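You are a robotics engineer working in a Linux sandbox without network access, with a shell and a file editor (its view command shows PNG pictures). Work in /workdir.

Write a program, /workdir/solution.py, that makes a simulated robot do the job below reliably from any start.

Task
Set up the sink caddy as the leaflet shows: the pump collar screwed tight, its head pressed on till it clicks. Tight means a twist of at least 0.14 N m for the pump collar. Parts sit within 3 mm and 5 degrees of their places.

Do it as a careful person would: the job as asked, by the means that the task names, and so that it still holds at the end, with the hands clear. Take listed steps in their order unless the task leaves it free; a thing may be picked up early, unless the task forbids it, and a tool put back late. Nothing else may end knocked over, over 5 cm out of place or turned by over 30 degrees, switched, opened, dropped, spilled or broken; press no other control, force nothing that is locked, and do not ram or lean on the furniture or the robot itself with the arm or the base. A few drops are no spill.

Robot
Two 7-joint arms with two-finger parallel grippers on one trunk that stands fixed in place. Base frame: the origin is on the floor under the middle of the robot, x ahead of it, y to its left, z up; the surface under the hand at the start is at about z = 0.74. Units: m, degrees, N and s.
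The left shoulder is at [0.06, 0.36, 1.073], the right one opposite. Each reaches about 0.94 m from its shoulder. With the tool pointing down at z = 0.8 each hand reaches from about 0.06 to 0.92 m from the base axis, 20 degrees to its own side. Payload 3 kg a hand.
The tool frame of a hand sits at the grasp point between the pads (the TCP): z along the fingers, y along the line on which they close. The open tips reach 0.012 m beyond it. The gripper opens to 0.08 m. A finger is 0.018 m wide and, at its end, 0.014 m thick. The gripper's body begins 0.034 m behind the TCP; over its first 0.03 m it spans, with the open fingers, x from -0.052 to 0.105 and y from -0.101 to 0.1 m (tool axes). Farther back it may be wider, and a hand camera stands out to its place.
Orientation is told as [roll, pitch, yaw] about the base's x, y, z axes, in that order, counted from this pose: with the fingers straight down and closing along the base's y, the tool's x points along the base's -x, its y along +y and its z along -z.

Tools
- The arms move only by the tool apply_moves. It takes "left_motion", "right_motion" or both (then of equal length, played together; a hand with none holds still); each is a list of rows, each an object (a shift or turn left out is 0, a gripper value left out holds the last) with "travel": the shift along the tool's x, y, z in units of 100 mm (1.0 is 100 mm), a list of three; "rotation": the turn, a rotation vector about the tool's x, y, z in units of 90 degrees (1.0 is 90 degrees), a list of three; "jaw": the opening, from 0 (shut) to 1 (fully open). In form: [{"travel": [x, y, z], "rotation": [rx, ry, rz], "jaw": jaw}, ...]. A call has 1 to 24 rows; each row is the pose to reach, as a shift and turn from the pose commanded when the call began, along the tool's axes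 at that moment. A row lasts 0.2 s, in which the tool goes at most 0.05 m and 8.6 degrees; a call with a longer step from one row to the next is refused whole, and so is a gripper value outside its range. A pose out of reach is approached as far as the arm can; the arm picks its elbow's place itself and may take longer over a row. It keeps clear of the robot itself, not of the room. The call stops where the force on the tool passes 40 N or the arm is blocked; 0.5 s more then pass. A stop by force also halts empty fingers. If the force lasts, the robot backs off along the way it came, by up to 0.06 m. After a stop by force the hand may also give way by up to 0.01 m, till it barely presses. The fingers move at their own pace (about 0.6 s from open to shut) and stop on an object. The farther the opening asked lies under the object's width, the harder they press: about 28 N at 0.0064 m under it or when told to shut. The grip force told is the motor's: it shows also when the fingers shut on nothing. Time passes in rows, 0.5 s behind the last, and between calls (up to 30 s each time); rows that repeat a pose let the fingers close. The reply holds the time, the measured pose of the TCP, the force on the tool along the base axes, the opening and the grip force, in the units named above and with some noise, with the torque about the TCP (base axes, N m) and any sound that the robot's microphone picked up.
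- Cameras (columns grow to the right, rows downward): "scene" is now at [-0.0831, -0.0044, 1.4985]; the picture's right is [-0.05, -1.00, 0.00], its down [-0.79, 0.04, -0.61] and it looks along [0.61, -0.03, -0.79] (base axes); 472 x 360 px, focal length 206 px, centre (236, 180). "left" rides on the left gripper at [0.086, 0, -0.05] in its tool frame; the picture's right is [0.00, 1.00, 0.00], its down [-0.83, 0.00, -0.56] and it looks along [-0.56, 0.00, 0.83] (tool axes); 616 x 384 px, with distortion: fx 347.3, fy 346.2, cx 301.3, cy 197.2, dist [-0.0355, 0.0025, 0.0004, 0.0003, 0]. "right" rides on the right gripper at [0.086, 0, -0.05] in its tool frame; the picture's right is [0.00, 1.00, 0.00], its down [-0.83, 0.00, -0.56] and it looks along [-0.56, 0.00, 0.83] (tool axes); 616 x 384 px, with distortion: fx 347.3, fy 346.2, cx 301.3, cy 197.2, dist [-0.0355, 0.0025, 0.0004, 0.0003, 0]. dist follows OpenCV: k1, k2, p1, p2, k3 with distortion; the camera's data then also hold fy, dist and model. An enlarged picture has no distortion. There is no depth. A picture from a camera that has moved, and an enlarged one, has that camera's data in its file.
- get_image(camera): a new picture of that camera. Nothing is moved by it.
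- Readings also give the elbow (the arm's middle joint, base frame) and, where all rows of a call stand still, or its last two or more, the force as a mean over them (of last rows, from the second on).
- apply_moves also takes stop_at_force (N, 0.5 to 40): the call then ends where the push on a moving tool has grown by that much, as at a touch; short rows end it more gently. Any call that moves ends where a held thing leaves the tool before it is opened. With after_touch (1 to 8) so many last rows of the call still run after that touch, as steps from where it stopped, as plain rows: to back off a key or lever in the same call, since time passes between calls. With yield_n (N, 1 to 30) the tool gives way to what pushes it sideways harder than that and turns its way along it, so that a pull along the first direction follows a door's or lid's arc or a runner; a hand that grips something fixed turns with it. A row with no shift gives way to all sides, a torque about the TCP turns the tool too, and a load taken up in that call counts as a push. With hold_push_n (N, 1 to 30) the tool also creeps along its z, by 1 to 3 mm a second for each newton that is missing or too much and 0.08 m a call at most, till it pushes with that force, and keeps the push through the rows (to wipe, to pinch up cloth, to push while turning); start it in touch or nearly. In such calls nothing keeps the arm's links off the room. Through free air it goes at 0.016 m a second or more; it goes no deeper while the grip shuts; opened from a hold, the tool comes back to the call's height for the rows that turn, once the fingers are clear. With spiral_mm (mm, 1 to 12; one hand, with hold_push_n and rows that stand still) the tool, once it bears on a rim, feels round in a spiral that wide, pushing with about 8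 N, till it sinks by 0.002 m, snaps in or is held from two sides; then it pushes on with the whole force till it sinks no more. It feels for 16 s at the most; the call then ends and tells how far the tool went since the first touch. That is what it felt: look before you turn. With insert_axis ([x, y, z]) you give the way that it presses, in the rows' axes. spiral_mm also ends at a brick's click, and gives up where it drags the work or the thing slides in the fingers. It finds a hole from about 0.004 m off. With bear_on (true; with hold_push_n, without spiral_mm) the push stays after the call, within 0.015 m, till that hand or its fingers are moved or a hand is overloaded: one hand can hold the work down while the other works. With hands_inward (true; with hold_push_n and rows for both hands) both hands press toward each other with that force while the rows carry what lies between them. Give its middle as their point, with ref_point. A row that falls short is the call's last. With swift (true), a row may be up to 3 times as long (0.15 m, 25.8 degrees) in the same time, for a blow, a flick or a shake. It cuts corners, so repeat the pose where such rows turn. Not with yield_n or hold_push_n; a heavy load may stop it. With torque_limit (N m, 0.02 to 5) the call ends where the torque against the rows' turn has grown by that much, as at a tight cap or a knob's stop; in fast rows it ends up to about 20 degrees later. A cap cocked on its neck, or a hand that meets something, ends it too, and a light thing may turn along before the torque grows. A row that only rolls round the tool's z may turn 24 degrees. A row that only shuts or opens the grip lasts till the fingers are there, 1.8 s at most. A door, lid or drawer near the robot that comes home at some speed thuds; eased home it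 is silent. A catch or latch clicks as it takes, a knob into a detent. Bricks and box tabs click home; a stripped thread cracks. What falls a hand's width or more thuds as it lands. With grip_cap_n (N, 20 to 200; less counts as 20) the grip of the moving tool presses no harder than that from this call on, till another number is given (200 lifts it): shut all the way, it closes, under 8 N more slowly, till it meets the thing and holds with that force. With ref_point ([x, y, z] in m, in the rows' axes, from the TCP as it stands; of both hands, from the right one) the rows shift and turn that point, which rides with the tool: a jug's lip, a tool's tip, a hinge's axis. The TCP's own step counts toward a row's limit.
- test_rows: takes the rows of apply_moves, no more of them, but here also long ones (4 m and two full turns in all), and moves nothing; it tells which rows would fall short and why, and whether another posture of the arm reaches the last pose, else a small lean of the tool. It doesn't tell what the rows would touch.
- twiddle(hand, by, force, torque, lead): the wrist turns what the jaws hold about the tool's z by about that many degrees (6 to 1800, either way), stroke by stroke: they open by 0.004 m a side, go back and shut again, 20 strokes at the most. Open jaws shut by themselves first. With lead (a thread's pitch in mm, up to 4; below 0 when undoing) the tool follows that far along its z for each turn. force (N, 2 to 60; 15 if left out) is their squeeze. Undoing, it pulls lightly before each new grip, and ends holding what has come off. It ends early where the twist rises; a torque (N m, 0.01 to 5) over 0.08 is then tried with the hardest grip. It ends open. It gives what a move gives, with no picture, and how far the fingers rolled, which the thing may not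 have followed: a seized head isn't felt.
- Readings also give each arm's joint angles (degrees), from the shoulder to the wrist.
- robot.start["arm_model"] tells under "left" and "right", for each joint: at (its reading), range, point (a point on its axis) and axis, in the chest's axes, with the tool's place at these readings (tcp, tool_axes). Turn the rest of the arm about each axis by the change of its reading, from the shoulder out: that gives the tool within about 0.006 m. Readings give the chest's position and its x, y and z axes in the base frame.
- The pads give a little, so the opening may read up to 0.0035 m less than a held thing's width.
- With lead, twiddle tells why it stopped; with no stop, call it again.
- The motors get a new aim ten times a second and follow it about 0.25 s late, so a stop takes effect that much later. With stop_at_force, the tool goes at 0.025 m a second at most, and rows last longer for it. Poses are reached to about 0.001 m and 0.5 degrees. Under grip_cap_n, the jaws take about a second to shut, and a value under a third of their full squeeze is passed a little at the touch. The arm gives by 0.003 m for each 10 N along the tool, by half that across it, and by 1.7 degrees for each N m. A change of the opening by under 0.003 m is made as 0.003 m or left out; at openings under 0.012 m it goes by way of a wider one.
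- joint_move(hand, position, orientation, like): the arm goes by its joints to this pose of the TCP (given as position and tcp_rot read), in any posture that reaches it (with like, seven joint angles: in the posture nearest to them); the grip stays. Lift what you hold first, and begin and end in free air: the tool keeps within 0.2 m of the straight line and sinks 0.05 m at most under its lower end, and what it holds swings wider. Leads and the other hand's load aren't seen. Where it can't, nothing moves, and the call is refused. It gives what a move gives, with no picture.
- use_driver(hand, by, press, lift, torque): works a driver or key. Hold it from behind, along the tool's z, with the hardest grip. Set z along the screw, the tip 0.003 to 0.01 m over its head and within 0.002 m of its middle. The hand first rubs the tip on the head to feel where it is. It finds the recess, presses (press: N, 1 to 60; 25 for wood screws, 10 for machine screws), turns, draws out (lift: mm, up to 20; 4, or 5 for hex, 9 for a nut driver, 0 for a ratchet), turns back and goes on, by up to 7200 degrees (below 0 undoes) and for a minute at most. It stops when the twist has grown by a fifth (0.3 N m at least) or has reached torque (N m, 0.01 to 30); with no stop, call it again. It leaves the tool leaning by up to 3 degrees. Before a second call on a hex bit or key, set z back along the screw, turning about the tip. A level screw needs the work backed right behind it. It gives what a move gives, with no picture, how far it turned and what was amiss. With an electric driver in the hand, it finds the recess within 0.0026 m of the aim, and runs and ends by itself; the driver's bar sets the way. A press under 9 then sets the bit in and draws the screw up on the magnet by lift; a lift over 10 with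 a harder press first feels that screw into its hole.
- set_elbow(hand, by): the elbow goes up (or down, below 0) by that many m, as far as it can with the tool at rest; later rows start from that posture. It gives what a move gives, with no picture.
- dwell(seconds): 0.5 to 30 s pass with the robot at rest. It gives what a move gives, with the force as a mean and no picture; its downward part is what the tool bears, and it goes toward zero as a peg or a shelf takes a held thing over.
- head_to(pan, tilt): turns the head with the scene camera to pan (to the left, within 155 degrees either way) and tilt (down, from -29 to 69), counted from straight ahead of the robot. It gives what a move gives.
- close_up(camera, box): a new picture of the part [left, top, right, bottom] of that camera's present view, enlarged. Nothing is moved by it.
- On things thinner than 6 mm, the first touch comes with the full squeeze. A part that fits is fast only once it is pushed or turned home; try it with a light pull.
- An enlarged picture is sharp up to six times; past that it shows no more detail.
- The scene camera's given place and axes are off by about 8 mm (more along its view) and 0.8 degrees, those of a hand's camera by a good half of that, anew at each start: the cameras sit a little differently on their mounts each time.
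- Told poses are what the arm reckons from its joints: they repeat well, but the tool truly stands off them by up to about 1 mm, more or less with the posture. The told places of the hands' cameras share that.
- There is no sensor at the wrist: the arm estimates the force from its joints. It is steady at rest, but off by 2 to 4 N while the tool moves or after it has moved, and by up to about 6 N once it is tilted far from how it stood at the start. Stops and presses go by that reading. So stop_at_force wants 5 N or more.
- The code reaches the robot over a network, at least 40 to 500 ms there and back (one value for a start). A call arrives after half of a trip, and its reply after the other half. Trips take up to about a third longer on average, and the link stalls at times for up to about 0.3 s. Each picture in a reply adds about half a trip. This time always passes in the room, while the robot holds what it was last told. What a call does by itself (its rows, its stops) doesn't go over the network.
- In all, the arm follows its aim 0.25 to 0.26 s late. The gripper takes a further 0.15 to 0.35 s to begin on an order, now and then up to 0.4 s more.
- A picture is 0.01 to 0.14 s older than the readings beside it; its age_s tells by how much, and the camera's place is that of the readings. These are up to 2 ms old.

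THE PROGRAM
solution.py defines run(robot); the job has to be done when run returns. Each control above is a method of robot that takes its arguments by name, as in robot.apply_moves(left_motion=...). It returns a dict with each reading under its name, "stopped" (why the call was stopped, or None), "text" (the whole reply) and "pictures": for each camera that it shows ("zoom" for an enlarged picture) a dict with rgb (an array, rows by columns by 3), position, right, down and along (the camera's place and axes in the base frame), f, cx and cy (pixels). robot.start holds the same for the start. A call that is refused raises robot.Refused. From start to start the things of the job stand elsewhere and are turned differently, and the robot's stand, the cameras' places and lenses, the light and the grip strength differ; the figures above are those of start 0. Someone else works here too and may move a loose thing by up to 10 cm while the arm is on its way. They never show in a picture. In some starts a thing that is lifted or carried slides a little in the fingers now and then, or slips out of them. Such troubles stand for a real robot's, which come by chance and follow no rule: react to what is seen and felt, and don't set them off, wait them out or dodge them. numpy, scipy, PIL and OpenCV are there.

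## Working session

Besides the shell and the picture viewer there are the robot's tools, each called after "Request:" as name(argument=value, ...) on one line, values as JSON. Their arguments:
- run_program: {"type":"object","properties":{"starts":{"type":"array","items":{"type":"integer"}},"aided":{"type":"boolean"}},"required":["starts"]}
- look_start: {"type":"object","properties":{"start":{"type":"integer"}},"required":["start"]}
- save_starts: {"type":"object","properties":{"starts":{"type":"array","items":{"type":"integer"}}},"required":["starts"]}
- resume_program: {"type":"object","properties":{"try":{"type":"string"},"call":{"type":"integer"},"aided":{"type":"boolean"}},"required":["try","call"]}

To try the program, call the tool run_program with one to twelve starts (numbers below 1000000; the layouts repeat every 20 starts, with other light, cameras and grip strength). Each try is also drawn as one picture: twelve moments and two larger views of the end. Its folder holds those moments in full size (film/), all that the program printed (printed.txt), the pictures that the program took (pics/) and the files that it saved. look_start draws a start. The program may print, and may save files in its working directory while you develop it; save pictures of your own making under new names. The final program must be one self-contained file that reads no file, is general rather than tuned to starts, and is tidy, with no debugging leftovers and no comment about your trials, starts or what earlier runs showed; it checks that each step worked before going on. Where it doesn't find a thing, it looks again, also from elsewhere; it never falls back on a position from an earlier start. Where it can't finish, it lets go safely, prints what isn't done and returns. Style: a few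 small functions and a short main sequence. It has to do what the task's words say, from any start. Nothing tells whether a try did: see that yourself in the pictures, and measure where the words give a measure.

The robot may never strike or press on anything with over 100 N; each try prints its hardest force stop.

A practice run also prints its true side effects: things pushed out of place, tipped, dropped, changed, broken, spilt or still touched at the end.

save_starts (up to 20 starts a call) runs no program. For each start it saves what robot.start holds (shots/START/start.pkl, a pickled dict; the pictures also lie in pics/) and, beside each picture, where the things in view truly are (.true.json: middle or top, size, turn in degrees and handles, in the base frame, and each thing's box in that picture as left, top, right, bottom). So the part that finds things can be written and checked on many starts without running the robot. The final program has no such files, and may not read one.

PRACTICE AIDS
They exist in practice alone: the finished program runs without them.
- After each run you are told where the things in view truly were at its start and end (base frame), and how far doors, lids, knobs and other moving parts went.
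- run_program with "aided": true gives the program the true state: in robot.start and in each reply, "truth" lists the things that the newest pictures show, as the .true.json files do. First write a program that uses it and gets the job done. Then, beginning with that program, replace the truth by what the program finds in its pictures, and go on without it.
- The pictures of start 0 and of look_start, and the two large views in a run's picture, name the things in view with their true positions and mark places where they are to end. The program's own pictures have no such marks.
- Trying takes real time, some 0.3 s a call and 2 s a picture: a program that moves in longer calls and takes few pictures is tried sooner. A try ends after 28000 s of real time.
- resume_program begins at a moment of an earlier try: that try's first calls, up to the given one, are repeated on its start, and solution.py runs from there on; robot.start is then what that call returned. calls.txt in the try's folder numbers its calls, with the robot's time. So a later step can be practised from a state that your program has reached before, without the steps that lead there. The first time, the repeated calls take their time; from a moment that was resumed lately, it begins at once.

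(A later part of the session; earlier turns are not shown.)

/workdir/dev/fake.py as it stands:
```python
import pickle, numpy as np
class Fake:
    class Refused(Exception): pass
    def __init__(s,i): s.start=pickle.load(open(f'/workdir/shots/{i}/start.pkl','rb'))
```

```bash
cd /workdir && cat src/g_looking.py src/h_actions.py src/z_main.py; echo ------; cat dev/hooks.py; echo -----; cat dev/t35.py dev/ref.py dev/ed.py
```

```text
# ------------------------------------------------------------------ looking

def hand_solids(arm):
    return [(PALM, arm.pose)] + [(FINGER, T) for T in every(arm.pose, OBLONG, pose(Y * arm.width / 2))]


def points_of(name, T, count=200):
    return carry(T, SHAPES[name].skin()[:count, :3]).reshape(-1, 3)


def look(world, arm, *clusters):
    """A picture from the hand's camera, and close-ups of those clusters of points that are small in it."""
    world.link.call("dwell", seconds=0.5)
    data = world.link.call("get_image", camera=arm.side)["pictures"][arm.side]
    wide = Picture(data, arm.pose, arm.mount, Slack(DRIFT), hand_solids(arm)[1:] + hand_solids(world.other(arm)))
    pictures = [wide]
    for points in clusters:
        pixels = wide.pixels(points[wide.shows(points)])
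        half = max(np.ptp(pixels, axis=0) / wide.size * 0.6 + 0.04) * wide.size if 3 * len(pixels) > len(points) else wide.size
        if half[0] < 0.4 * wide.size[0]:
            middle = np.clip((pixels.min(0) + pixels.max(0)) / 2, half, wide.size - half)
            data = world.link.call("close_up", camera=arm.side, box=np.r_[middle - half, middle + half].round().astype(int).tolist())
            pictures.append(Picture(data["pictures"]["zoom"], wide.tool, arm.mount, wide.drift, wide.screens))
    return pictures


def aim(world, arm, eyes, point, costs=0.0, rolls=(0, 180)):
    """Bring the hand's camera to the best of these places, looking at the point."""
    eyes = np.reshape(eyes, (-1, 3))
    down = np.where(np.abs(unit(point - eyes)[:, 2:]) > 0.9, -X, -Z)
    goals = every(frame(eyes, point - eyes, down), turned(Z, np.array(rolls)), inv(arm.mount.T))
    world.go(arm, goals, np.repeat(np.broadcast_to(costs, len(eyes)), len(rolls)))


def view(world, arm, eye, point, rolls=(0, 180)):
    """A picture of the point from this place or, if need be, from a little higher and nearer to the robot."""
    aim(world, arm, eye + np.outer((0, 0.04, 0.08), Z - X), np.array(point), (0, 1, 2), rolls)
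    return look(world, arm)[0]


def watch(world, arm, points, screens, across=(), slant=45):
    """Aim at the points from where most of them are seen, at about this slant and across the lines of sight given."""
    middle = (points.min(0) + points.max(0)) / 2
    ways = np.concatenate([np.cos(up) * circle(16) + np.sin(up) * Z for up in np.radians([20, 35, 50, 70])])
    eyes = middle + ways * (0.24 + norm(np.ptp(points, axis=0)) / 4)
    costs = np.abs(np.degrees(np.arcsin(ways[:, 2])) - slant) / 60 + RANDOM.uniform(0, 0.3, len(ways))
    costs += [4 * hidden(points, eye, screens + hand_solids(world.other(arm))).mean() for eye in eyes]
    for eye in across:
        costs += 1.5 * (ways @ unit(eye - middle)) ** 4
    aim(world, arm, np.r_[eyes, eyes + 0.12 * ways], middle, np.r_[costs, costs + 0.5])


def eye_of(arm):
    return (arm.pose @ arm.mount.T)[:3, 3]


def park(world, arm):
    world.go(arm, pose((0.3, 0.38, 1.18) if arm.side == "left" else (0.3, -0.5, 1.15)) @ DOWN, margin=0)


def refine(world, name, T, pictures, give=(0.004, 0.004, 0.002, 6, 6, 6)):
    """Fit a thing that is at rest; a part that nearly stands upright is tried as standing."""
    shape, others = SHAPES[name], world.solids(name)
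    if name in FURNITURE:
        return fit(shape, T, pictures, others, 0.008, LEVEL, free=())
    T, score = fit(shape, T, pictures, others, 0.004, give)
    if lean(T) < 8:
        level = frame(carry(T, shape.middle)[0], Z, T[:3, 1]) @ pose(-shape.middle)
        level = level if name == "rail" else settler(world, name)(level[None])[0]
        if gap(T, level)[0] < 0.005:
            level, level_score = fit(shape, level, pictures, others, 0.002, LEVEL)
            if level_score > score - 0.04:
                return level, level_score
    return T, score


def seat_camera(picture):
    """Learn roughly how the camera sits on the hand from where the open finger tips appear."""
    note_table_colour(picture)
    span = (-0.015, 0.015, 0.0015)
    shifts = grid_points(span, span, np.arange(*span)).reshape(-1, 3)
    picture.mount.add(np.r_[-shifts[likeness(TIPS, pose(shifts), [picture.from_hand()], 0.001).argmax()], 0, 0, 0])
    fit(TIPS, np.eye(4), [picture.from_hand()], (), 0.002, FIXED, [picture.mount])


def calibrate(world, overviews):
    """Find the caddy, and learn from views of it and of the finger tips exactly how the cameras sit."""
    caddy, score = find(world, "caddy", overviews)
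    if score < 0.25:
        raise Trouble("the caddy was not found")
    top, pictures = caddy[:3, 3] + 0.017 * Z, []
    for arm, side in zip(world.arms[::-1], (-1, 1)):
        for offset, rolls in (((-0.15, 0.08 * side, 0.28), (180,)), ((0, 0.17 * side, 0.3), (-90 * side,)), ((0, 0, 0.36), (0, 30, -30))):
            pictures.append(view(world, arm, top + offset, top, rolls))
        park(world, arm)
    guesses = [Guess(SHAPES["caddy"], caddy, pictures, LEVEL)]
    adjust(guesses, (), 0.01, [Slack(FIXED)])
    for reach in (0.008, 0.003):
        adjust(guesses + [Guess(TIPS, np.eye(4), [picture.from_hand() for picture in pictures])], (), reach,
               [arm.mount for arm in world.arms] + [picture.drift for picture in pictures])
    world.poses["caddy"] = guesses[0].T
    return pictures


def overview(world):
    """Pictures of the table from above."""
    pictures = []
    for arm, spots in zip(world.arms, (((0.27, 0.26), (0.08, 0.28), (0.08, 0.5), (0.27, 0.48)), ((0.27, 0.73), (0.08, 0.7)))):
        pictures += [view(world, arm, (world.front + x, world.wall - y, 1.16), (world.front + 0.2, world.wall - y, TABLE_Z)) for x, y in spots]
        park(world, arm)
    return pictures


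def survey(world):
    """Find everything on the table."""
    left, right = world.arms
    world.poses.update(dict.fromkeys(UNSEEN, np.eye(4)))
    pictures = [view(world, arm, (0.55, y, 1.22), (0.58, y, TABLE_Z), (180,)) for arm, y in ((right, -0.22), (left, 0.25))]
    for picture in pictures:
        seat_camera(picture)
    park(world, left)
    ahead = [view(world, right, (0.45, -0.1, 1.22), (0.88, -0.05, 0.83), (0,))]
    pictures += calibrate(world, pictures)
    world.front = table_edge(pictures, -X, (0.15, 0.55), (-0.5, 0.5), True).min() - 0.005
    world.wall = table_edge(pictures, Y, (0.47, 0.8), (0.4, 0.9), False).min() + 0.005
    pictures += overview(world)
    for name, views, near in (("board", pictures, (0.55, 0.2, 0.4)), ("leaflet", pictures[:2] + 3 * ahead, (0.85, 0, 0.35))):
        world.poses[name] = refine(world, name, find(world, name, views, near)[0], views)[0]
    for name in UNSEEN:
        del world.poses[name]
    world.poses["rail"] = refine(world, "rail", world.poses["board"] @ pose((-0.08, 0.07, 0.012)), pictures)[0]
    for name in ("scourer", "bottle", "cup", "grid", "brush", "collar", "head"):
        T, score = find(world, name, pictures, (0.55, 0.15, 0.5))
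        world.poses[name] = refine(world, name, T, pictures)[0]
    return pictures


# ------------------------------------------------------------------ taking and putting

def go_above(world, arm, joints, tool):
    if not world.follow(arm, arm.solve(tool, joints)[0][0], tool):
        raise Trouble(f"no way for the {arm.side} arm")


def take(world, job):
    """Look at the part from close by, grip it and lift it."""
    arm, name, planned = job.arm, job.name, world.poses[job.name]
    arm.grip(job.width + SPARE)
    go_above(world, arm, job.take_joints, job.take @ pose(-HOVER * Z))
    pictures = look(world, arm, points_of(name, planned))
    T, score = fit(SHAPES[name], planned, pictures[-1:], world.solids(name), 0.003, (0.003, 0.003, 0.0005, 2, 2, 4), free=())
    if score < 0.35:
        raise Trouble(f"the {name} is not where it was")
    world.poses[name], tool = T, T @ inv(planned) @ job.take
    shift = way_out(world, name, T)
    if arm.move(tool @ pose(-0.05 * Z), 0.08) or arm.move(tool, stop_at_force=8):
        arm.move(tool @ pose(-HOVER * Z))
        raise Trouble(f"the hand met something on its way to the {name}")
    arm.grip(0)
    if not (0.002 if name == "scourer" else max(job.width - 0.005, 0.001)) < arm.width < job.width + 0.005:
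        arm.grip(job.width + SPARE)
        arm.move(tool @ pose(-HOVER * Z), 0.08)
        raise Trouble(f"the fingers did not get the {name}")
    arm.load = Load(name, inv(arm.pose) @ world.poses.pop(name), job.width)
    if arm.move(pose(shift) @ arm.aim, 0.08):
        raise Trouble(f"the {name} did not come along")


def weigh_up(world, arm, pictures, hosts=()):
    """Measure, in the same pictures, how the part sits in the hand and where the things stand that are to take it."""
    for picture in pictures:
        picture.drift.spread = np.array(FIXED) if picture.mount is arm.mount else 1.5 * np.array(DRIFT)
    guesses = [Guess(SHAPES[host], world.poses[host], pictures, (0.0015, 0.0015, 0.001) + (0.1 if host == "caddy" else 1,) * 2 + (0.5,))
               for host in hosts]
    part = Guess(SHAPES[arm.load.name], arm.pose @ arm.load.T, pictures, (0.004, 0.0005, 0.004, 2, 8, 2), arm.pose)
    adjust(guesses + [part], world.solids(*hosts), 0.004)
    for host, guess in zip(hosts, guesses):
        move_with(world, host, guess.T)
    arm.load = arm.load._replace(T=inv(arm.pose) @ part.T)


def move_with(world, name, T):
    """Note a thing's new pose, and take along what has been put in or on it."""
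    change = T @ inv(world.poses[name])
    world.poses[name] = T
    for part in world.done:
        if PARTS[part].host == name:
            move_with(world, part, change @ world.poses[part])


def tool_for(arm, goal):
    """The tool pose that brings what the hand holds to the goal with the least turning."""
    name, held, _ = arm.load
    if PARTS[name].turns is ROUND:
        return frame(goal[:3, 3], goal[:3, 2], (arm.pose @ held)[:3, 1]) @ inv(held)
    tools = every(goal, PARTS[name].turns, inv(held))
    return tools[gap(arm.pose, tools)[1].argmin()]


def lower(arm, tool, force=6):
    """Go down to the tool pose and a little past it, till something bears; tells how far above it the hand stopped."""
    top = arm.aim[2, 3] - tool[2, 3]
    for height, speed in ((max(top - 0.007, 0.006), 0.008), (0.006, 0.02), (-0.004, 0.008)):
        if height < arm.aim[2, 3] - tool[2, 3] - 0.001 and arm.move(pose(height * Z) @ tool, speed, stop_at_force=force):
            break
    return arm.pose[2, 3] - tool[2, 3]


def let_go(world, arm):
    (name, held, width), arm.load = arm.load, None
    world.poses[name] = arm.pose @ held
    arm.grip(width + SPARE)
    arm.move(arm.aim @ pose(-HOVER * Z), 0.08)


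def line_up(world, arm, height, views):
    """Measure from so many sides, bring the part to this height over its place and tell the tool's pose at the place."""
    name, watcher = arm.load.name, world.other(arm)
    skin = SHAPES[name].skin()[:, :3]
    foot = skin[skin[:, 2] < SHAPES[name].low[2] + 0.012][:60]
    ends = [carry(pose(np.outer((height - 0.008, height), Z)) @ place_of(world, name), end).reshape(-1, 3)
            for end in ([foot[foot[:, 0] < 0], foot[foot[:, 0] > 0]] if name == "rail" else [foot])]
    whole, eyes = points_of(name, arm.pose @ arm.load.T), [eye_of(arm)]
    clusters = ends if name == "rail" else [np.vstack([whole, *ends])]
    pictures = look(world, arm, *clusters)
    for _ in range(views):
        watch(world, watcher, np.vstack([whole[:25], *ends]), world.solids(), eyes, 25)
        pictures += look(world, watcher, *clusters)
        eyes.append(eye_of(watcher))
    weigh_up(world, arm, pictures, list(dict.fromkeys(["caddy", PARTS[name].host])))
    tool = tool_for(arm, place_of(world, name))
    goal = pose(height * Z) @ tool
    arm.swing(arm.solve(goal, arm.joints)[0][0], goal)
    return tool


def run(robot):
    world = World(robot)
    survey(world)
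    for name in PARTS:
        while name not in world.done:
            job = plan(world, name)
            take(world, job)
            (insert if job.final else set_down)(world, job)
            for arm in (world.other(job.arm), job.arm):
                park(world, arm)
        if name == "collar":
            screw(world)
------


# ---- dev hooks
import pickle as _pk, time as _tm, traceback as _tb, os as _os
_log = open("log.txt", "w"); _W = [None]; _n = [0]; _pics = []; _calls = [0]; _truth = {}
def note(*a):
    t = _W[0].link.now.get("t", 0) if _W[0] else 0
    print("%6.1f #%d" % (t, _calls[0]), *[np.round(x, 4).tolist() if isinstance(x, (np.ndarray, float, np.floating)) else x for x in a], file=_log, flush=True)
_World_init = World.__init__
def _wi(self, robot):
    _World_init(self, robot); _W[0] = self
World.__init__ = _wi
_call = Link.call
def _c(self, name, **a):
    _calls[0] += 1
    if not _truth: _truth.update({t["name"]: t for t in self.now.get("truth", [])})
    try: r = _call(self, name, **a)
    except Trouble as e: note("REFUSED", e); raise
    if name not in ("get_image", "close_up", "dwell"):
        side = a.get("hand") or ("left" if "left_motion" in a else "right")
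        opts = {k: v for k, v in a.items() if k not in ("left_motion", "right_motion", "position", "orientation", "like", "hand", "insert_axis")}
        extra = {k: v for k, v in r.items() if not k.startswith(("left", "right", "chest", "head", "stop")) and k not in ("text", "pictures", "t", "truth", "stopped") or "went since" in k}
        rows = a.get(side + "_motion", [])
        note("   ", name[:5], side[0], len(rows), "jaw" if rows and "jaw" in rows[-1] else "", opts or "", "p", np.array(r[side + "_position"]), "F", np.round(r[side + "_force"], 1), "w", r[side + "_gripper_width"], r[side + "_finger_force"], (r["stopped"] or "").split(":", 1)[-1].split(";")[0][:60], extra or "")
    for t in r.get("truth", []): _truth.setdefault(t["name"], t)
    return r
Link.call = _c
_move = Arm.move
def _mv(self, goal, *a, **k):
    r = _move(self, goal, *a, **k)
    if not r and gap(self.pose, goal)[0] > 0.0012: note("         off", np.round(1000 * (self.pose[:3, 3] - goal[:3, 3]), 1), np.round(turn_of(self.pose @ inv(goal)), 1))
    return r
Arm.move = _mv
_Pinit = Picture.__init__
def _pi(self, data, tool, mount, drift, *a):
    _Pinit(self, data, tool, mount, drift, *a); self.rgb = data["rgb"]; self.no = len(_pics)
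    w = _W[0]
    if (tool == np.eye(4)).all(): self.no = -1; return
    _pics.append(dict({k: v for k, v in data.items() if k != "rgb"}, rgb=cv2.imencode(".jpg", data["rgb"], [1, 95])[1], cam=[x.side for x in w.arms if x.mount is mount][0], call=_calls[0],
                      tools=[(x.pose, x.width, x.load and tuple(x.load)) for x in w.arms], joints=[x.joints for x in w.arms], poses=dict(w.poses), done=list(w.done), drift=id(drift)))
Picture.__init__ = _pi
_adjust = adjust
def adjust(guesses, others=(), *a, **k):
    T0 = [g.T for g in guesses]; _adjust(guesses, others, *a, **k); ims = {}
    for g, T in zip(guesses, T0):
        name = ([n for n in SHAPES if SHAPES[n] is g.shape] + ["tips"])[0]; m = pose(g.shape.middle); T1 = g.T
        note("  fit", name, "%d-%d" % (g.pictures[0].no, g.pictures[-1].no), "%.2f" % g.score, "d", np.round(1000 * ((T1 @ m)[:3, 3] - (T @ m)[:3, 3]), 1), np.round(turn_of(T1 @ inv(T)), 1), "at", (T1 @ m)[:3, 3], "lean %.1f" % lean(T1))
        if len(g.pictures) < 10 and name != "tips" and _n[0]:
            for P in g.pictures:
                im = ims.setdefault(P.no, [P.rgb[:, :, ::-1].copy(), ""]); im[1] += " %s %.2f" % (name, g.score); pts = carry(T1, g.shape.outline(carry(inv(T1), P.camera[:3, 3])[0])[0])
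                pts = pts[~P.hidden(pts, list(others) + [(h.shape, h.T) for h in guesses if h is not g])] if len(pts) else pts
                for u in P.pixels(pts): cv2.circle(im[0], tuple(int(round(x * 8)) for x in u), 6, (0, 255, 0) if g is guesses[-1] else (255, 255, 0), -1, cv2.LINE_AA, 3)
    for no, (im, txt) in ims.items():
        cv2.putText(im, txt, (4, 376), 0, 0.55, (0, 255, 255), 1); cv2.imwrite("o%03d.jpg" % no, im, [1, 85])
    return guesses
_survey = survey
def survey(world):
    r = _survey(world); _n[0] = 1; note("survey", [np.round(a.mount.offset * [1000, 1000, 1000, 1, 1, 1], 2).tolist() for a in world.arms], world.wall, world.front); return r
_find = find
def find(world, name, *a, **k):
    T, s = _find(world, name, *a, **k); note("  find", name, "%.2f" % s, carry(T, SHAPES[name].middle)[0], "lean %.0f" % lean(T)); return T, s
_plan = plan
def plan(world, name, *a, **k):
    t = _tm.process_time(); p = _plan(world, name, *a, **k)
    note("PLAN", p.name, p.arm.side, "cost %.1f w %.0f tilt %.0f/%.0f" % (p.cost, p.width * 1000, 180 - lean(p.take), 180 - lean(p.put)), "final" if p.final else p.goal[:2, 3], "%.0fs" % (_tm.process_time() - t)); return p
_Tinit = Trouble.__init__
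def _ti(self, *a): Exception.__init__(self, *a); note("TROUBLE", *a)
Trouble.__init__ = _ti
_run = run
def run(robot):
    try: _run(robot)
    except Exception: _log.write(_tb.format_exc()); print(_tb.format_exc().splitlines()[-1])
    w = _W[0]; note("END", w.done, "cpu %.0f" % _tm.process_time(), "MB", __import__("resource").getrusage(0).ru_maxrss // 1024)
    _pk.dump(dict(pics=_pics, mounts={a.side: (a.mount.offset, a.mount.table_colour, a.mount.base) for a in w.arms}, poses=w.poses, wall=w.wall, front=w.front, done=w.done, truth=_truth, start={k: v for k, v in robot.start.items() if k != "pictures"}), open("data.pkl", "wb"))
-----
from ref import *
def srun(i): return os.path.basename(glob.glob(f'/workdir/runs/01[456]_start{i+20}')[0])
def sworld(i):
    w,Ps,D=runworld(srun(i)); Ps=Ps[:15]; R=refs(i); w.poses['caddy']=Ps[9].poses['caddy']; return w,Ps,R
if __name__=='__main__':
  for i in range(20):
    w,Ps,R=sworld(i); b=R['board'][:3,3]
    print(i,'front %.0f wall %.0f'%(1000*(w.front-b[0]),1000*(w.wall-b[1])),'caddy %.1f %.1f'%err('caddy',w.poses['caddy'],R['caddy']),open('/workdir/runs/%s/log.txt'%srun(i)).read().split()[-1],end=' | ')
from models0 import *
def refs(i):
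    f=f'/workdir/dev/cache/ref{i}.pkl'
    if os.path.exists(f): return pickle.load(open(f,'rb'))
    Ps,tr,C=cached(i); out={'caddy':C}; W=[P for P in Ps if P.tag=='wide']; txt=[]
    for n in ('board','leaflet'): out[n]=fit(SHAPES[n],tpose(tr[LONG[n]]),W,give=LEVEL,free=(),reach=0.004)[0]
    for n in ('rail','scourer','bottle','cup','grid','brush','collar','head'):
        if LONG[n] not in tr: txt.append(n+' missing'); continue
        t=tr[LONG[n]]; pp=pics(Ps,n)+W[:2]+W[5:7]+W[8:12]
        T=start_pose(n,t,Ps,SHAPES[n],pp); T1,s=fit(SHAPES[n],T,pp,reach=0.003,give=(0.002,0.002,0.001,5,5,5),others=[(SHAPES[k],v) for k,v in out.items()],free=())
        out[n]=T1; txt.append('%s %.2f %.0f'%(n,s,lean(T1)))
    print(i,', '.join(txt),flush=True); pickle.dump(out,open(f,'wb')); return out
if __name__=='__main__':
    for i in eval(sys.argv[1]): refs(i)
def sub(f,a,b,n=1):
    f='/workdir/src/'+f; s=open(f).read(); assert a in s,(f,a); open(f,'w').write(s.replace(a,b) if n==0 else s.replace(a,b,n))
def cut(f,a,b,new):
    f='/workdir/src/'+f; s=open(f).read(); i=s.index(a); j=s.index(b,i) if b else len(s); open(f,'w').write(s[:i]+new+s[j:])
A,B,C,D,E,F,G,H,Zm='a_geometry.py b_models.py c_vision.py d_arms.py e_finding.py f_planning.py g_looking.py h_actions.py z_main.py'.split()
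```

```bash
cd /workdir && cat dev/lib.py; echo ------; cat bak/src2/h_actions.py; cat bak/src2/z_main.py; cat dev/t14.py dev/t34.py; ls runs | tail -40
```

```text
import sys,glob,os,pickle,time
for _f in sorted(glob.glob('/workdir/src/[a-y]_*.py')): exec(compile(open(_f).read(),_f,'exec'))
from util import loaddata, save, truth
from mont import mont
np.set_printoptions(precision=4,suppress=True,linewidth=160)
def rundir(i): return sorted(glob.glob(f'/workdir/runs/009_start{i}')+glob.glob(f'/workdir/runs/010_start{i}'))[0]
CAMERA = frame((0.0863, 0, -0.051), (-0.5616, 0, 0.8274), (-0.8274, 0, -0.5616))
def dataset(d):
    d=rundir(d) if isinstance(d,int) else d; D=loaddata(d if d.startswith('/') else '/workdir/runs/'+d); arms={k:Mount(MOUNT,CAMERA) for k in('left','right')}; out=[]
    for p in D['pics']:
        if p['cam']=='scene': continue
        tool=p['tool'] if 'tool' in p else out[-1].tool
        sc=[(FINGER,tool@pose(Y*0.04)),(FINGER,tool@turned(Z,180)@pose(Y*0.04))]
        P=Picture(p,tool,arms[p['cam']],out[-1].drift if out and p['tag']!='wide' else Slack(DRIFT),sc); P.tag=p['tag']; P.cam=p['cam']; P.rgb=p['rgb']; out.append(P)
    return out,D['truth'],arms
def tpose(t,z=None):
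    c=list(t['centre']); c[2]=t['foot_top_z'][0] if z is None else z
    return pose(c,(0,0,t['yaw']))
def draw(P,items,scale=1,others=()):
    im=cv2.resize(P.rgb,None,fx=scale,fy=scale,interpolation=cv2.INTER_CUBIC)
    for shape,T in items:
        pts,_=shape.outline(carry(inv(T),P.camera[:3,3])[0]); pts=carry(T,pts)
        pts=pts[~P.hidden(pts,others)]
        for u in (P.pixels(pts)+0.5)*scale-0.5: cv2.circle(im,tuple(int(round(x*8)) for x in u),6,(0,255,0),-1,cv2.LINE_AA,3)
    return im[:,:,::-1]
def plane(P,T,x0,x1,y0,y1,res,grid=10):
    """picture resampled on the xy plane of T, mm units, y up"""
    xs,ys=np.meshgrid(np.arange(x0,x1,res),np.arange(y1,y0,-res))
    im=sample(P.rgb,P.pixels(carry(T,np.stack([xs,ys,0*xs],-1).reshape(-1,3)/1000).reshape(xs.shape+(3,)))).copy()
    o=im.copy()
    for x in np.arange(np.ceil(x0/grid)*grid,x1,grid):
        u=int(round((x-x0)/res)); cv2.line(o,(u,0),(u,9999),(0,255,255),1); cv2.putText(im,'%g'%x,(u+1,10),0,0.35,(0,255,0),1); cv2.putText(o,'%g'%x,(u+1,10),0,0.35,(0,255,0),1)
    for y in np.arange(np.ceil(y0/grid)*grid,y1,grid):
        v=int(round((y1-y)/res)); cv2.line(o,(0,v),(9999,v),(0,255,255),1); cv2.putText(im,'%g'%y,(1,v-1),0,0.35,(0,255,0),1); cv2.putText(o,'%g'%y,(1,v-1),0,0.35,(0,255,0),1)
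    return cv2.addWeighted(im,0.7,o,0.3,0)[:,:,::-1]
LONG=dict(caddy='sink caddy',rail='cloth rail',grid='drip grid',scourer='pink scourer',cup='brush cup',brush='palm brush',bottle='amber bottle',collar='pump collar',head='pump head',board='caddy parts board',leaflet='caddy leaflet')
def calibrated(d):
    Ps,tr,arms=dataset(d); S=[P for P in Ps if P.tag=='sink caddy']
    T,s=fit(SHAPES['caddy'],tpose(tr['sink caddy']),S,reach=0.012,give=LEVEL,free=list(arms.values())+[P.drift for P in S])
    return Ps,tr,T
def pics(Ps,n): return [P for P in Ps if P.tag==LONG[n]]
def facing(P,c,axis):
    """plane through c that holds axis (as x) and faces the camera"""
    v=P.camera[:3,3]-c; axis=unit(np.array(axis,float)); n=unit(v-axis*(v@axis)); return frame(c,n,np.cross(n,axis))
def cached(i):
    f=f'/workdir/dev/cache/cal{i}.pkl'
    Ps,tr,arms=dataset(i)
    if not os.path.exists(f):
        Ps,tr,T=calibrated(i); os.makedirs('/workdir/dev/cache',exist_ok=True)
        pickle.dump(([P.mount.offset for P in Ps],T),open(f,'wb')); Ps,tr,arms=dataset(i)
    off,T=pickle.load(open(f,'rb'))
    for P,o in zip(Ps,off): P.mount.add(o-P.mount.offset)
    return Ps,tr,T
def set_table(Ps):
    for P in Ps[:2]: note_table_colour(P)
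def old_set_table(Ps):
    for P in Ps:
        if P.tag=='wide' and not hasattr(P.mount,'table_colour'):
            P.mount.table_colour=np.zeros(3,np.float32)
            g=np.stack(np.meshgrid(np.arange(0.42,0.8,0.01),np.arange(-0.6,0.5,0.01),[0.74]),-1).reshape(-1,3); g=g[~P.hidden(g)]
            c=sample(P.colours(1),P.pixels(g)[None])[0]
            w=np.abs(c[:,:2]-(0.19,0.36)).max(1)<0.12; c=c[w]; c=c[c[:,2]>np.median(c[:,2])-0.1]
            P.mount.table_colour=np.median(c,0)-np.float32((0,0,0.04))
SYM=dict(bottle=turned(Z,np.arange(0,360,90.)),grid=turned(Z,np.array([0,180.])),rail=turned(Z,np.array([0,180.])),scourer=np.array([np.eye(4),pose((0,0,0.09),(180,0,0))]))
def err(n,A,B):
    m=pose(SHAPES[n].middle)
    if n in('cup','brush','collar'): return gap(A@m,B@m)[0]*1000,np.degrees(np.arccos(np.clip(A[:3,2]@B[:3,2],-1,1)))
    d,a=gap(A@SYM.get(n,np.eye(4)[None])@m,B@m); return d[a.argmin()]*1000,a.min()
def plan_view(w,extra=(),f='m.png',res=0.001,ret=False):
    im=np.full((int(0.8/res),int(1.1/res),3),255,np.uint8); items=[(n,carry(T,SHAPES[n].surface(0.003))) for n,T in w.poses.items() if n in SOUGHT]
    pts=np.vstack([p for n,p in items]); pts=pts[pts[:,2].argsort()]
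    col=cv2.applyColorMap(np.clip((pts[:,2]-0.74)/0.16*255,0,255).astype(np.uint8),cv2.COLORMAP_JET)[:,0]
    for p,c in zip(pts,col): cv2.circle(im,(int((0.65-p[1])/res),int((1.0-p[0])/res)),2,c.tolist(),-1)
    for P in extra:
        for p in P: cv2.circle(im,(int((0.65-p[1])/res),int((1.0-p[0])/res)),1,(0,0,0),-1)
    cv2.line(im,(int((0.65-w.wall)/res),0),(int((0.65-w.wall)/res),9999),(0,0,0))
    if ret: return im
    cv2.imwrite(f,im)
def rundata(d):
    """pictures of an online run with the poses believed at the time"""
    D=pickle.load(open(f'/workdir/runs/{d}/data.pkl','rb')); M={k:Mount(MOUNT,D['mounts'][k][2]) for k in('left','right')}; out=[]; dr={}
    for k in M: M[k].add(D['mounts'][k][0]); M[k].table_colour=D['mounts'][k][1]
    for i,p in enumerate(D['pics']):
        p=dict(p,rgb=cv2.imdecode(p['rgb'],1)); me=p['cam']=='right'; sc=[]
        for k,(T,w,load) in enumerate(p['tools']):
            sc+=[(FINGER,F) for F in every(T,OBLONG,pose(Y*w/2))]+[(PALM,T)]*(k!=me)
        zoom='dist' not in p
        P=Picture(p,p['tools'][me][0],M[p['cam']],out[-1].drift if zoom else Slack(DRIFT),sc); P.no=i; P.zoom=zoom; P.rgb=p['rgb']; P.cam=p['cam']; P.tool,P.width,P.load=p['tools'][me]; P.poses=p['poses']; P.tools=p['tools']; P.done=p['done']; P.data=p
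        out.append(P)
    return out,D,M
class Start:
    class Refused(Exception): pass
    def __init__(s,D):
        s.start=dict(pickle.load(open('/workdir/shots/0/start.pkl','rb')))
        s.start['arm_model']=D['start']['arm_model'] if 'start' in D else s.start['arm_model']
def runworld(d):
    Ps,D,M=rundata(d); w=World(Start(D)); w.wall,w.front=D['wall'],D['front']
    for a in w.arms: a.mount=M[a.side]
    for a,p in zip(w.arms,[(0.3,0.38,1.18),(0.3,-0.5,1.15)]): w.link.now[a.side+'_joint angles']=w.postures(a,pose(p)@DOWN)[0][0]
    return w,Ps,D
------


# ------------------------------------------------------------------ taking and putting

def go_above(world, arm, joints, tool):
    if not world.follow(arm, arm.solve(tool, joints)[0][0], tool):
        raise Trouble(f"no way for the {arm.side} arm")


def take(world, job):
    """Look at the part from close by, grip it and lift it."""
    arm, name, planned = job.arm, job.name, world.poses[job.name]
    arm.grip(job.width + SPARE)
    go_above(world, arm, job.take_joints, job.take @ pose(-HOVER * Z))
    picture = enlarge(world, arm, shoot(world, arm), points_of(name, planned))
    T, score = fit(SHAPES[name], planned, [picture], world.solids(name), 0.003, (0.003, 0.003, 0.0005, 2, 2, 4), free=())
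    if score < 0.25:
        raise Trouble(f"the {name} is not where it was")
    world.poses[name], tool = T, T @ inv(planned) @ job.take
    shift = way_out(world, name, T)
    stopped = arm.move(tool @ pose(-0.025 * Z), 0.08) or arm.move(tool, stop_at_force=8)
    if stopped:
        arm.move(tool @ pose(-HOVER * Z))
        raise Trouble(f"the hand met something on its way to the {name}")
    arm.grip(job.width - 0.008 if name == "scourer" else 0)
    arm.load = name, inv(arm.pose) @ world.poses.pop(name)
    if arm.move(pose(shift) @ arm.pose, 0.08):
        raise Trouble(f"the {name} did not come along")


def weigh_up(world, arm, watcher, goal):
    """Measure, in the same pictures, how the part sits in the hand and where the things stand that are to take it."""
    name, held = arm.load
    pictures = []
    for camera in filter(None, (arm, watcher)):
        wide = shoot(world, camera)
        wide.drift.spread = np.array(FIXED) if camera is arm else 1.5 * wide.drift.spread
        pictures += dict.fromkeys([wide, enlarge(world, camera, wide, points_of(name, np.array([arm.pose @ held, goal])))])
    hosts = list(dict.fromkeys(["caddy", PARTS[name][0]])) if watcher else []
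    guesses = [Guess(SHAPES[host], world.poses[host], pictures, (0.0015, 0.0015, 0.001) + (0.1 if host == "caddy" else 1,) * 2 + (0.5,))
               for host in hosts]
    part = Guess(SHAPES[name], arm.pose @ held, pictures, (0.004, 0.0005, 0.004, 2, 8, 2), arm.pose)
    adjust(guesses + [part], world.solids(*hosts), 0.004)
    for host, guess in zip(hosts, guesses):
        move_with(world, host, guess.T)
    arm.load = name, inv(arm.pose) @ part.T


def move_with(world, name, T):
    """Note a thing's new pose, and take along what has been put in or on it."""
    change = T @ inv(world.poses[name])
    world.poses[name] = T
    for part in world.done:
        if PARTS[part][0] == name:
            move_with(world, part, change @ world.poses[part])


def tool_for(arm, goal):
    """The tool pose that brings what the hand holds to the goal with the least turning."""
    name, held = arm.load
    if PARTS[name][3] is ROUND:
        return frame(goal[:3, 3], goal[:3, 2], (arm.pose @ held)[:3, 1]) @ inv(held)
    tools = every(goal, PARTS[name][3], inv(held))
    return tools[gap(arm.pose, tools)[1].argmin()]


def lower(arm, tool, force=6):
    """Go down to the tool pose and a little past it, till something bears; tells how far above it the hand stopped."""
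    height = arm.pose[2, 3] - tool[2, 3]
    for drop, speed in ((min(height - 0.006, 0.007), 0.008), (height - 0.013, 0.02), (min(height, 0.006) + 0.004, 0.008)):
        if drop > 0 and arm.move(pose(-drop * Z) @ arm.pose, speed, stop_at_force=force):
            break
    return arm.pose[2, 3] - tool[2, 3]


def let_go(world, arm, width):
    name, held = arm.load
    world.poses[name], arm.load = arm.pose @ held, None
    arm.grip(width + SPARE)
    arm.move(arm.pose @ pose(-HOVER * Z), 0.08)


def set_down(world, job):
    arm = job.arm
    go_above(world, arm, job.put_joints, pose(job.rise + 0.01 * Z) @ job.put)
    weigh_up(world, arm, None, job.goal)
    tool = tool_for(arm, job.goal)
    arm.move(pose(0.008 * Z) @ tool, 0.05)
    lower(arm, tool)
    let_go(world, arm, job.width)


def line_up(world, arm, watcher, height):
    """Bring the part to this height over its place, measuring and correcting till it is right."""
    name = arm.load[0]
    for _ in range(5):
        weigh_up(world, arm, watcher, place_of(world, name))
        tool = tool_for(arm, place_of(world, name))
        step = inv(arm.pose) @ pose(height * Z) @ tool
        misses = (carry(step, points_of(name, arm.load[1])) - points_of(name, arm.load[1])) @ arm.pose[:3, :3].T
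        note("miss", np.round(1000 * misses.mean(0), 2), 1000 * norm(misses[:, :2], axis=1).max())
        if norm(misses * (1, 1, 0.25), axis=1).max() < 0.0005:
            break
        arm.move(arm.pose @ step, 0.04)
    return tool


def insert(world, job):
    arm, name, other = job.arm, job.name, world.other(job.arm)
    go_above(world, arm, job.put_joints, pose(job.rise + 0.01 * Z) @ job.put)
    foot = SHAPES[name].skin()[:, :3]
    foot = foot[foot[:, 2] < SHAPES[name].low[2] + 0.015][:50]
    watch(world, other, np.r_[carry(pose(job.rise - 0.012 * Z) @ job.goal, foot), points_of(name, arm.pose @ arm.load[1], 25)],
          world.solids(), [eye_of(arm)], 25)
    tool = line_up(world, arm, other, job.rise[2] - 0.011)
    short = lower(arm, tool)
    note("short", name, short)
    if short > 0.006 and name not in ("collar", "head"):
        arm.move(pose(0.004 * Z) @ arm.pose, 0.02)
        tool = line_up(world, arm, other, job.rise[2] - 0.012)
        note("short", name, lower(arm, tool))
    if name == "head":
        arm.rows([{}] * 12, hold_push_n=28, insert_axis=list(-arm.pose[2, :3]))
    enlarge(world, other, shoot(world, other), points_of(name, arm.pose @ arm.load[1]))
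    let_go(world, arm, job.width)
    check(world, name)
    world.done.append(name)


def check(world, name):
    pictures = []
    for camera in world.arms:
        wide = shoot(world, camera)
        pictures += dict.fromkeys([wide, enlarge(world, camera, wide, points_of(name, world.poses[name]))])
    part, caddy = adjust([Guess(SHAPES[name], world.poses[name], pictures, (0.003,) * 3 + (4,) * 3),
                          Guess(SHAPES["caddy"], world.poses["caddy"], pictures)], world.solids(name, "caddy"), 0.004)
    world.poses[name] = part.T
    note("rel", name, np.round(1000 * (inv(caddy.T) @ part.T)[:3, 3], 1), np.round(turn_of(inv(caddy.T) @ part.T), 1))


def screw(world):
    """Turn the collar down on the bottle from above."""
    T = world.poses["collar"]
    tools = every(frame(carry(T, 0.011 * Z)[0], -Z, Y), turned(Z, np.arange(0, 360, 30)))
    arm = min(world.arms, key=lambda arm: world.postures(arm, tools)[1].min())
    arm.grip(0.033 + SPARE)
    tool = tools[world.go(arm, tools @ pose(-HOVER * Z), margin=0.015)]
    picture = enlarge(world, arm, shoot(world, arm), points_of("collar", T))
    seen, score = fit(SHAPES["collar"], T, [picture], world.solids("collar"), 0.003, (0.002, 0.002, 0.0005, 1, 1, 1), free=())
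    tool[:3, 3] = carry(seen, 0.011 * Z)[0]
    arm.move(tool, stop_at_force=8)
    for k in range(3):
        reply = world.link.call("twiddle", hand=arm.side, by=720, force=20, torque=0.2, lead=3)
        note(reply["text"])
        shoot(world, arm)
        if reply["stopped"]:
            break
    arm.grip(0.033 + SPARE)
    arm.move(arm.pose @ pose(-HOVER * Z), 0.08)
    other = world.other(arm)
    watch(world, other, points_of("collar", T), world.solids("collar"), [eye_of(arm)], 25)
    check(world, "collar")
    park(world, other)
    park(world, arm)


def run(robot):
    world = World(robot)
    survey(world)
    for name in PARTS:
        while name not in world.done:
            job = plan(world, name)
            take(world, job)
            (insert if job.final else set_down)(world, job)
            for arm in (world.other(job.arm), job.arm):
                park(world, arm)
        if name == "collar":
            screw(world)
from t11 import *
import resource
def whole(w):
    txt=[]; t=time.time()
    for n in PARTS:
        for k in range(5):
            try: p=plan(w,n)
            except Trouble as e: txt.append('FAIL %s'%e); break
            h=p.take; r=clearance(w,h.tool[None],p.width,h.shift,(p.name,))[0]
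            txt.append('%s %s w%.0f %.0f/%.0f'%(p.name[:3],p.arm.side[0],1000*p.width,180-lean(p.take.tool),180-lean(p.put.tool))+(' r%.1f'%(1000*r))*int(r<0.007)+('' if p.final else ' via%.0f'%lean(p.put.T))); w.poses[p.name]=p.put.T
            if p.final: break
        else: txt.append('FAIL loop')
        w.poses[n]=place_of(w,n); w.done.append(n)
    return '|'.join(txt)+' %.0fs %dMB'%(time.time()-t,resource.getrusage(0).ru_maxrss>>10)
if __name__=='__main__':
    for i in eval(sys.argv[1]): print(i,whole(mkworld(i)),flush=True)
from t14 import *
def synth(seed):
    g=np.random.default_rng(seed); w=mkworld(int(g.integers(20))); B=w.poses['board'][:3,3]; names=['bottle','collar','head','grid','cup','brush']
    for n in names: del w.poses[n]
    for n in names:
        rest=SOUGHT[n][1][0] if g.random()<0.8 or n in('cup','grid','head') else SOUGHT[n][1][-1]
        while True:
            T=settler(w,n)((pose(B+np.r_[g.uniform(-0.15,0.19),g.uniform(-0.28,0.26),0],(0,0,g.uniform(0,360)))@pose(turn=rest)@pose(-SHAPES[n].middle))[None])[0]
            p=carry(T,SHAPES[n].surface(0.004)); m=carry(T,SHAPES[n].middle)[0]
            if w.distance(p+0.006*Z,(),0.01).min()>0.004 and w.distance(p,('board',),0.01,floor=False).min()>0.008 and m[2]<0.81 and (p[:,2].min()<0.741 or w.distance(np.r_[m[:2],0.75][None],(),0.01,floor=False)[0]<0): break
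        w.poses[n]=T
    return w
if __name__=='__main__':
    for s in eval(sys.argv[1]):
        r=whole(synth(s)); print(s,[x for x in r.split('|') if 'FAIL' in x or ' r' in x[6:]],r.count('|')+1,r.split()[-2],flush=True)
009_start9
010_start0
010_start10
010_start13
010_start15
010_start16
010_start17
010_start18
010_start19
011_start0
011_start12
011_start2
011_start6
012_start0
012_start12
012_start2
012_start3
012_start6
012_start8
013_start1
014_start20
014_start22
014_start28
014_start32
015_start21
015_start23
015_start24
015_start25
015_start26
015_start27
015_start29
015_start30
016_start31
016_start33
016_start34
016_start35
016_start36
016_start37
016_start38
016_start39
```

View /workdir/start0/pics/000_scene.png

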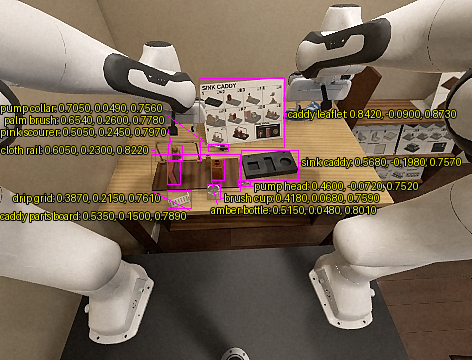

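```bash
cd /workdir && kill 4364; python3 -c "
import cv2
im=cv2.imread('dev/leaf.png'); print(im.shape)
cv2.imwrite('m.png',cv2.resize(im,None,fx=0.6,fy=0.6,interpolation=cv2.INTER_AREA))"; cat dev/t11.py dev/mont.py
```

```text
(1440, 1888, 3)
from ref import *
from fake import Fake
def mkworld(i):
    R=refs(i); w=World(Fake(i)); w.poses.update(R); w.wall=R['board'][1,3]+(0.395 if i in(1,14,17) else 0.412); w.front=R['board'][0,3]-0.2
    for a,p in zip(w.arms,[(0.3,0.38,1.18),(0.3,-0.5,1.15)]):
        q,c=w.postures(a,pose(p)@DOWN); w.link.now[a.side+'_joint angles']=q[0]
    return w
if __name__=='__main__':
  for i in eval(sys.argv[1]):
    w=mkworld(i); txt=[]; t=time.time()
    for n in PARTS:
        T=w.poses.pop(n); G=place_of(w,n)
        a=holding_costs(w,n,T,way_out(w,n,T)); b=holding_costs(w,n,G,Z*(PARTS[n][2]+15)/1000,wanted=np.isfinite(a[0]).any((0,1)))
        tr=Transfer(w,n,a,b); w.poses[n]=G
        txt.append('%s %s%.1f %.0f/%.0f'%(n[:3],tr.arm.side[0],tr.cost,180-lean(tr.take),180-lean(tr.put)) if np.isfinite(tr.cost) else '%s --(%.1f)'%(n[:3].upper(),a[0].min()))
    print(i,'|'.join(txt),'%.0fs'%(time.time()-t),flush=True)
import cv2,sys,numpy as np,glob,os
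def mont(fs,out,cols=3,w=616,h=385,label=True):
    ims=[]
    for f in fs:
        im=cv2.imread(f) if isinstance(f,str) else f
        s=min(w/im.shape[1],h/im.shape[0])
        im=cv2.resize(im,(int(im.shape[1]*s),int(im.shape[0]*s)),interpolation=cv2.INTER_AREA if s<1 else cv2.INTER_CUBIC)
        o=np.zeros((h,w,3),np.uint8); o[:im.shape[0],:im.shape[1]]=im
        if label and isinstance(f,str): cv2.putText(o,os.path.basename(f)[:-4],(4,14),0,0.5,(0,255,255),1)
        ims.append(o)
    while len(ims)%cols: ims.append(ims[0]*0)
    cv2.imwrite(out,np.vstack([np.hstack(ims[i:i+cols]) for i in range(0,len(ims),cols)]))
if __name__=='__main__':
    out=sys.argv[1]; cols=int(sys.argv[2]); w=int(sys.argv[3])
    mont(sys.argv[4:],out,cols,w,int(w*385/616))
```

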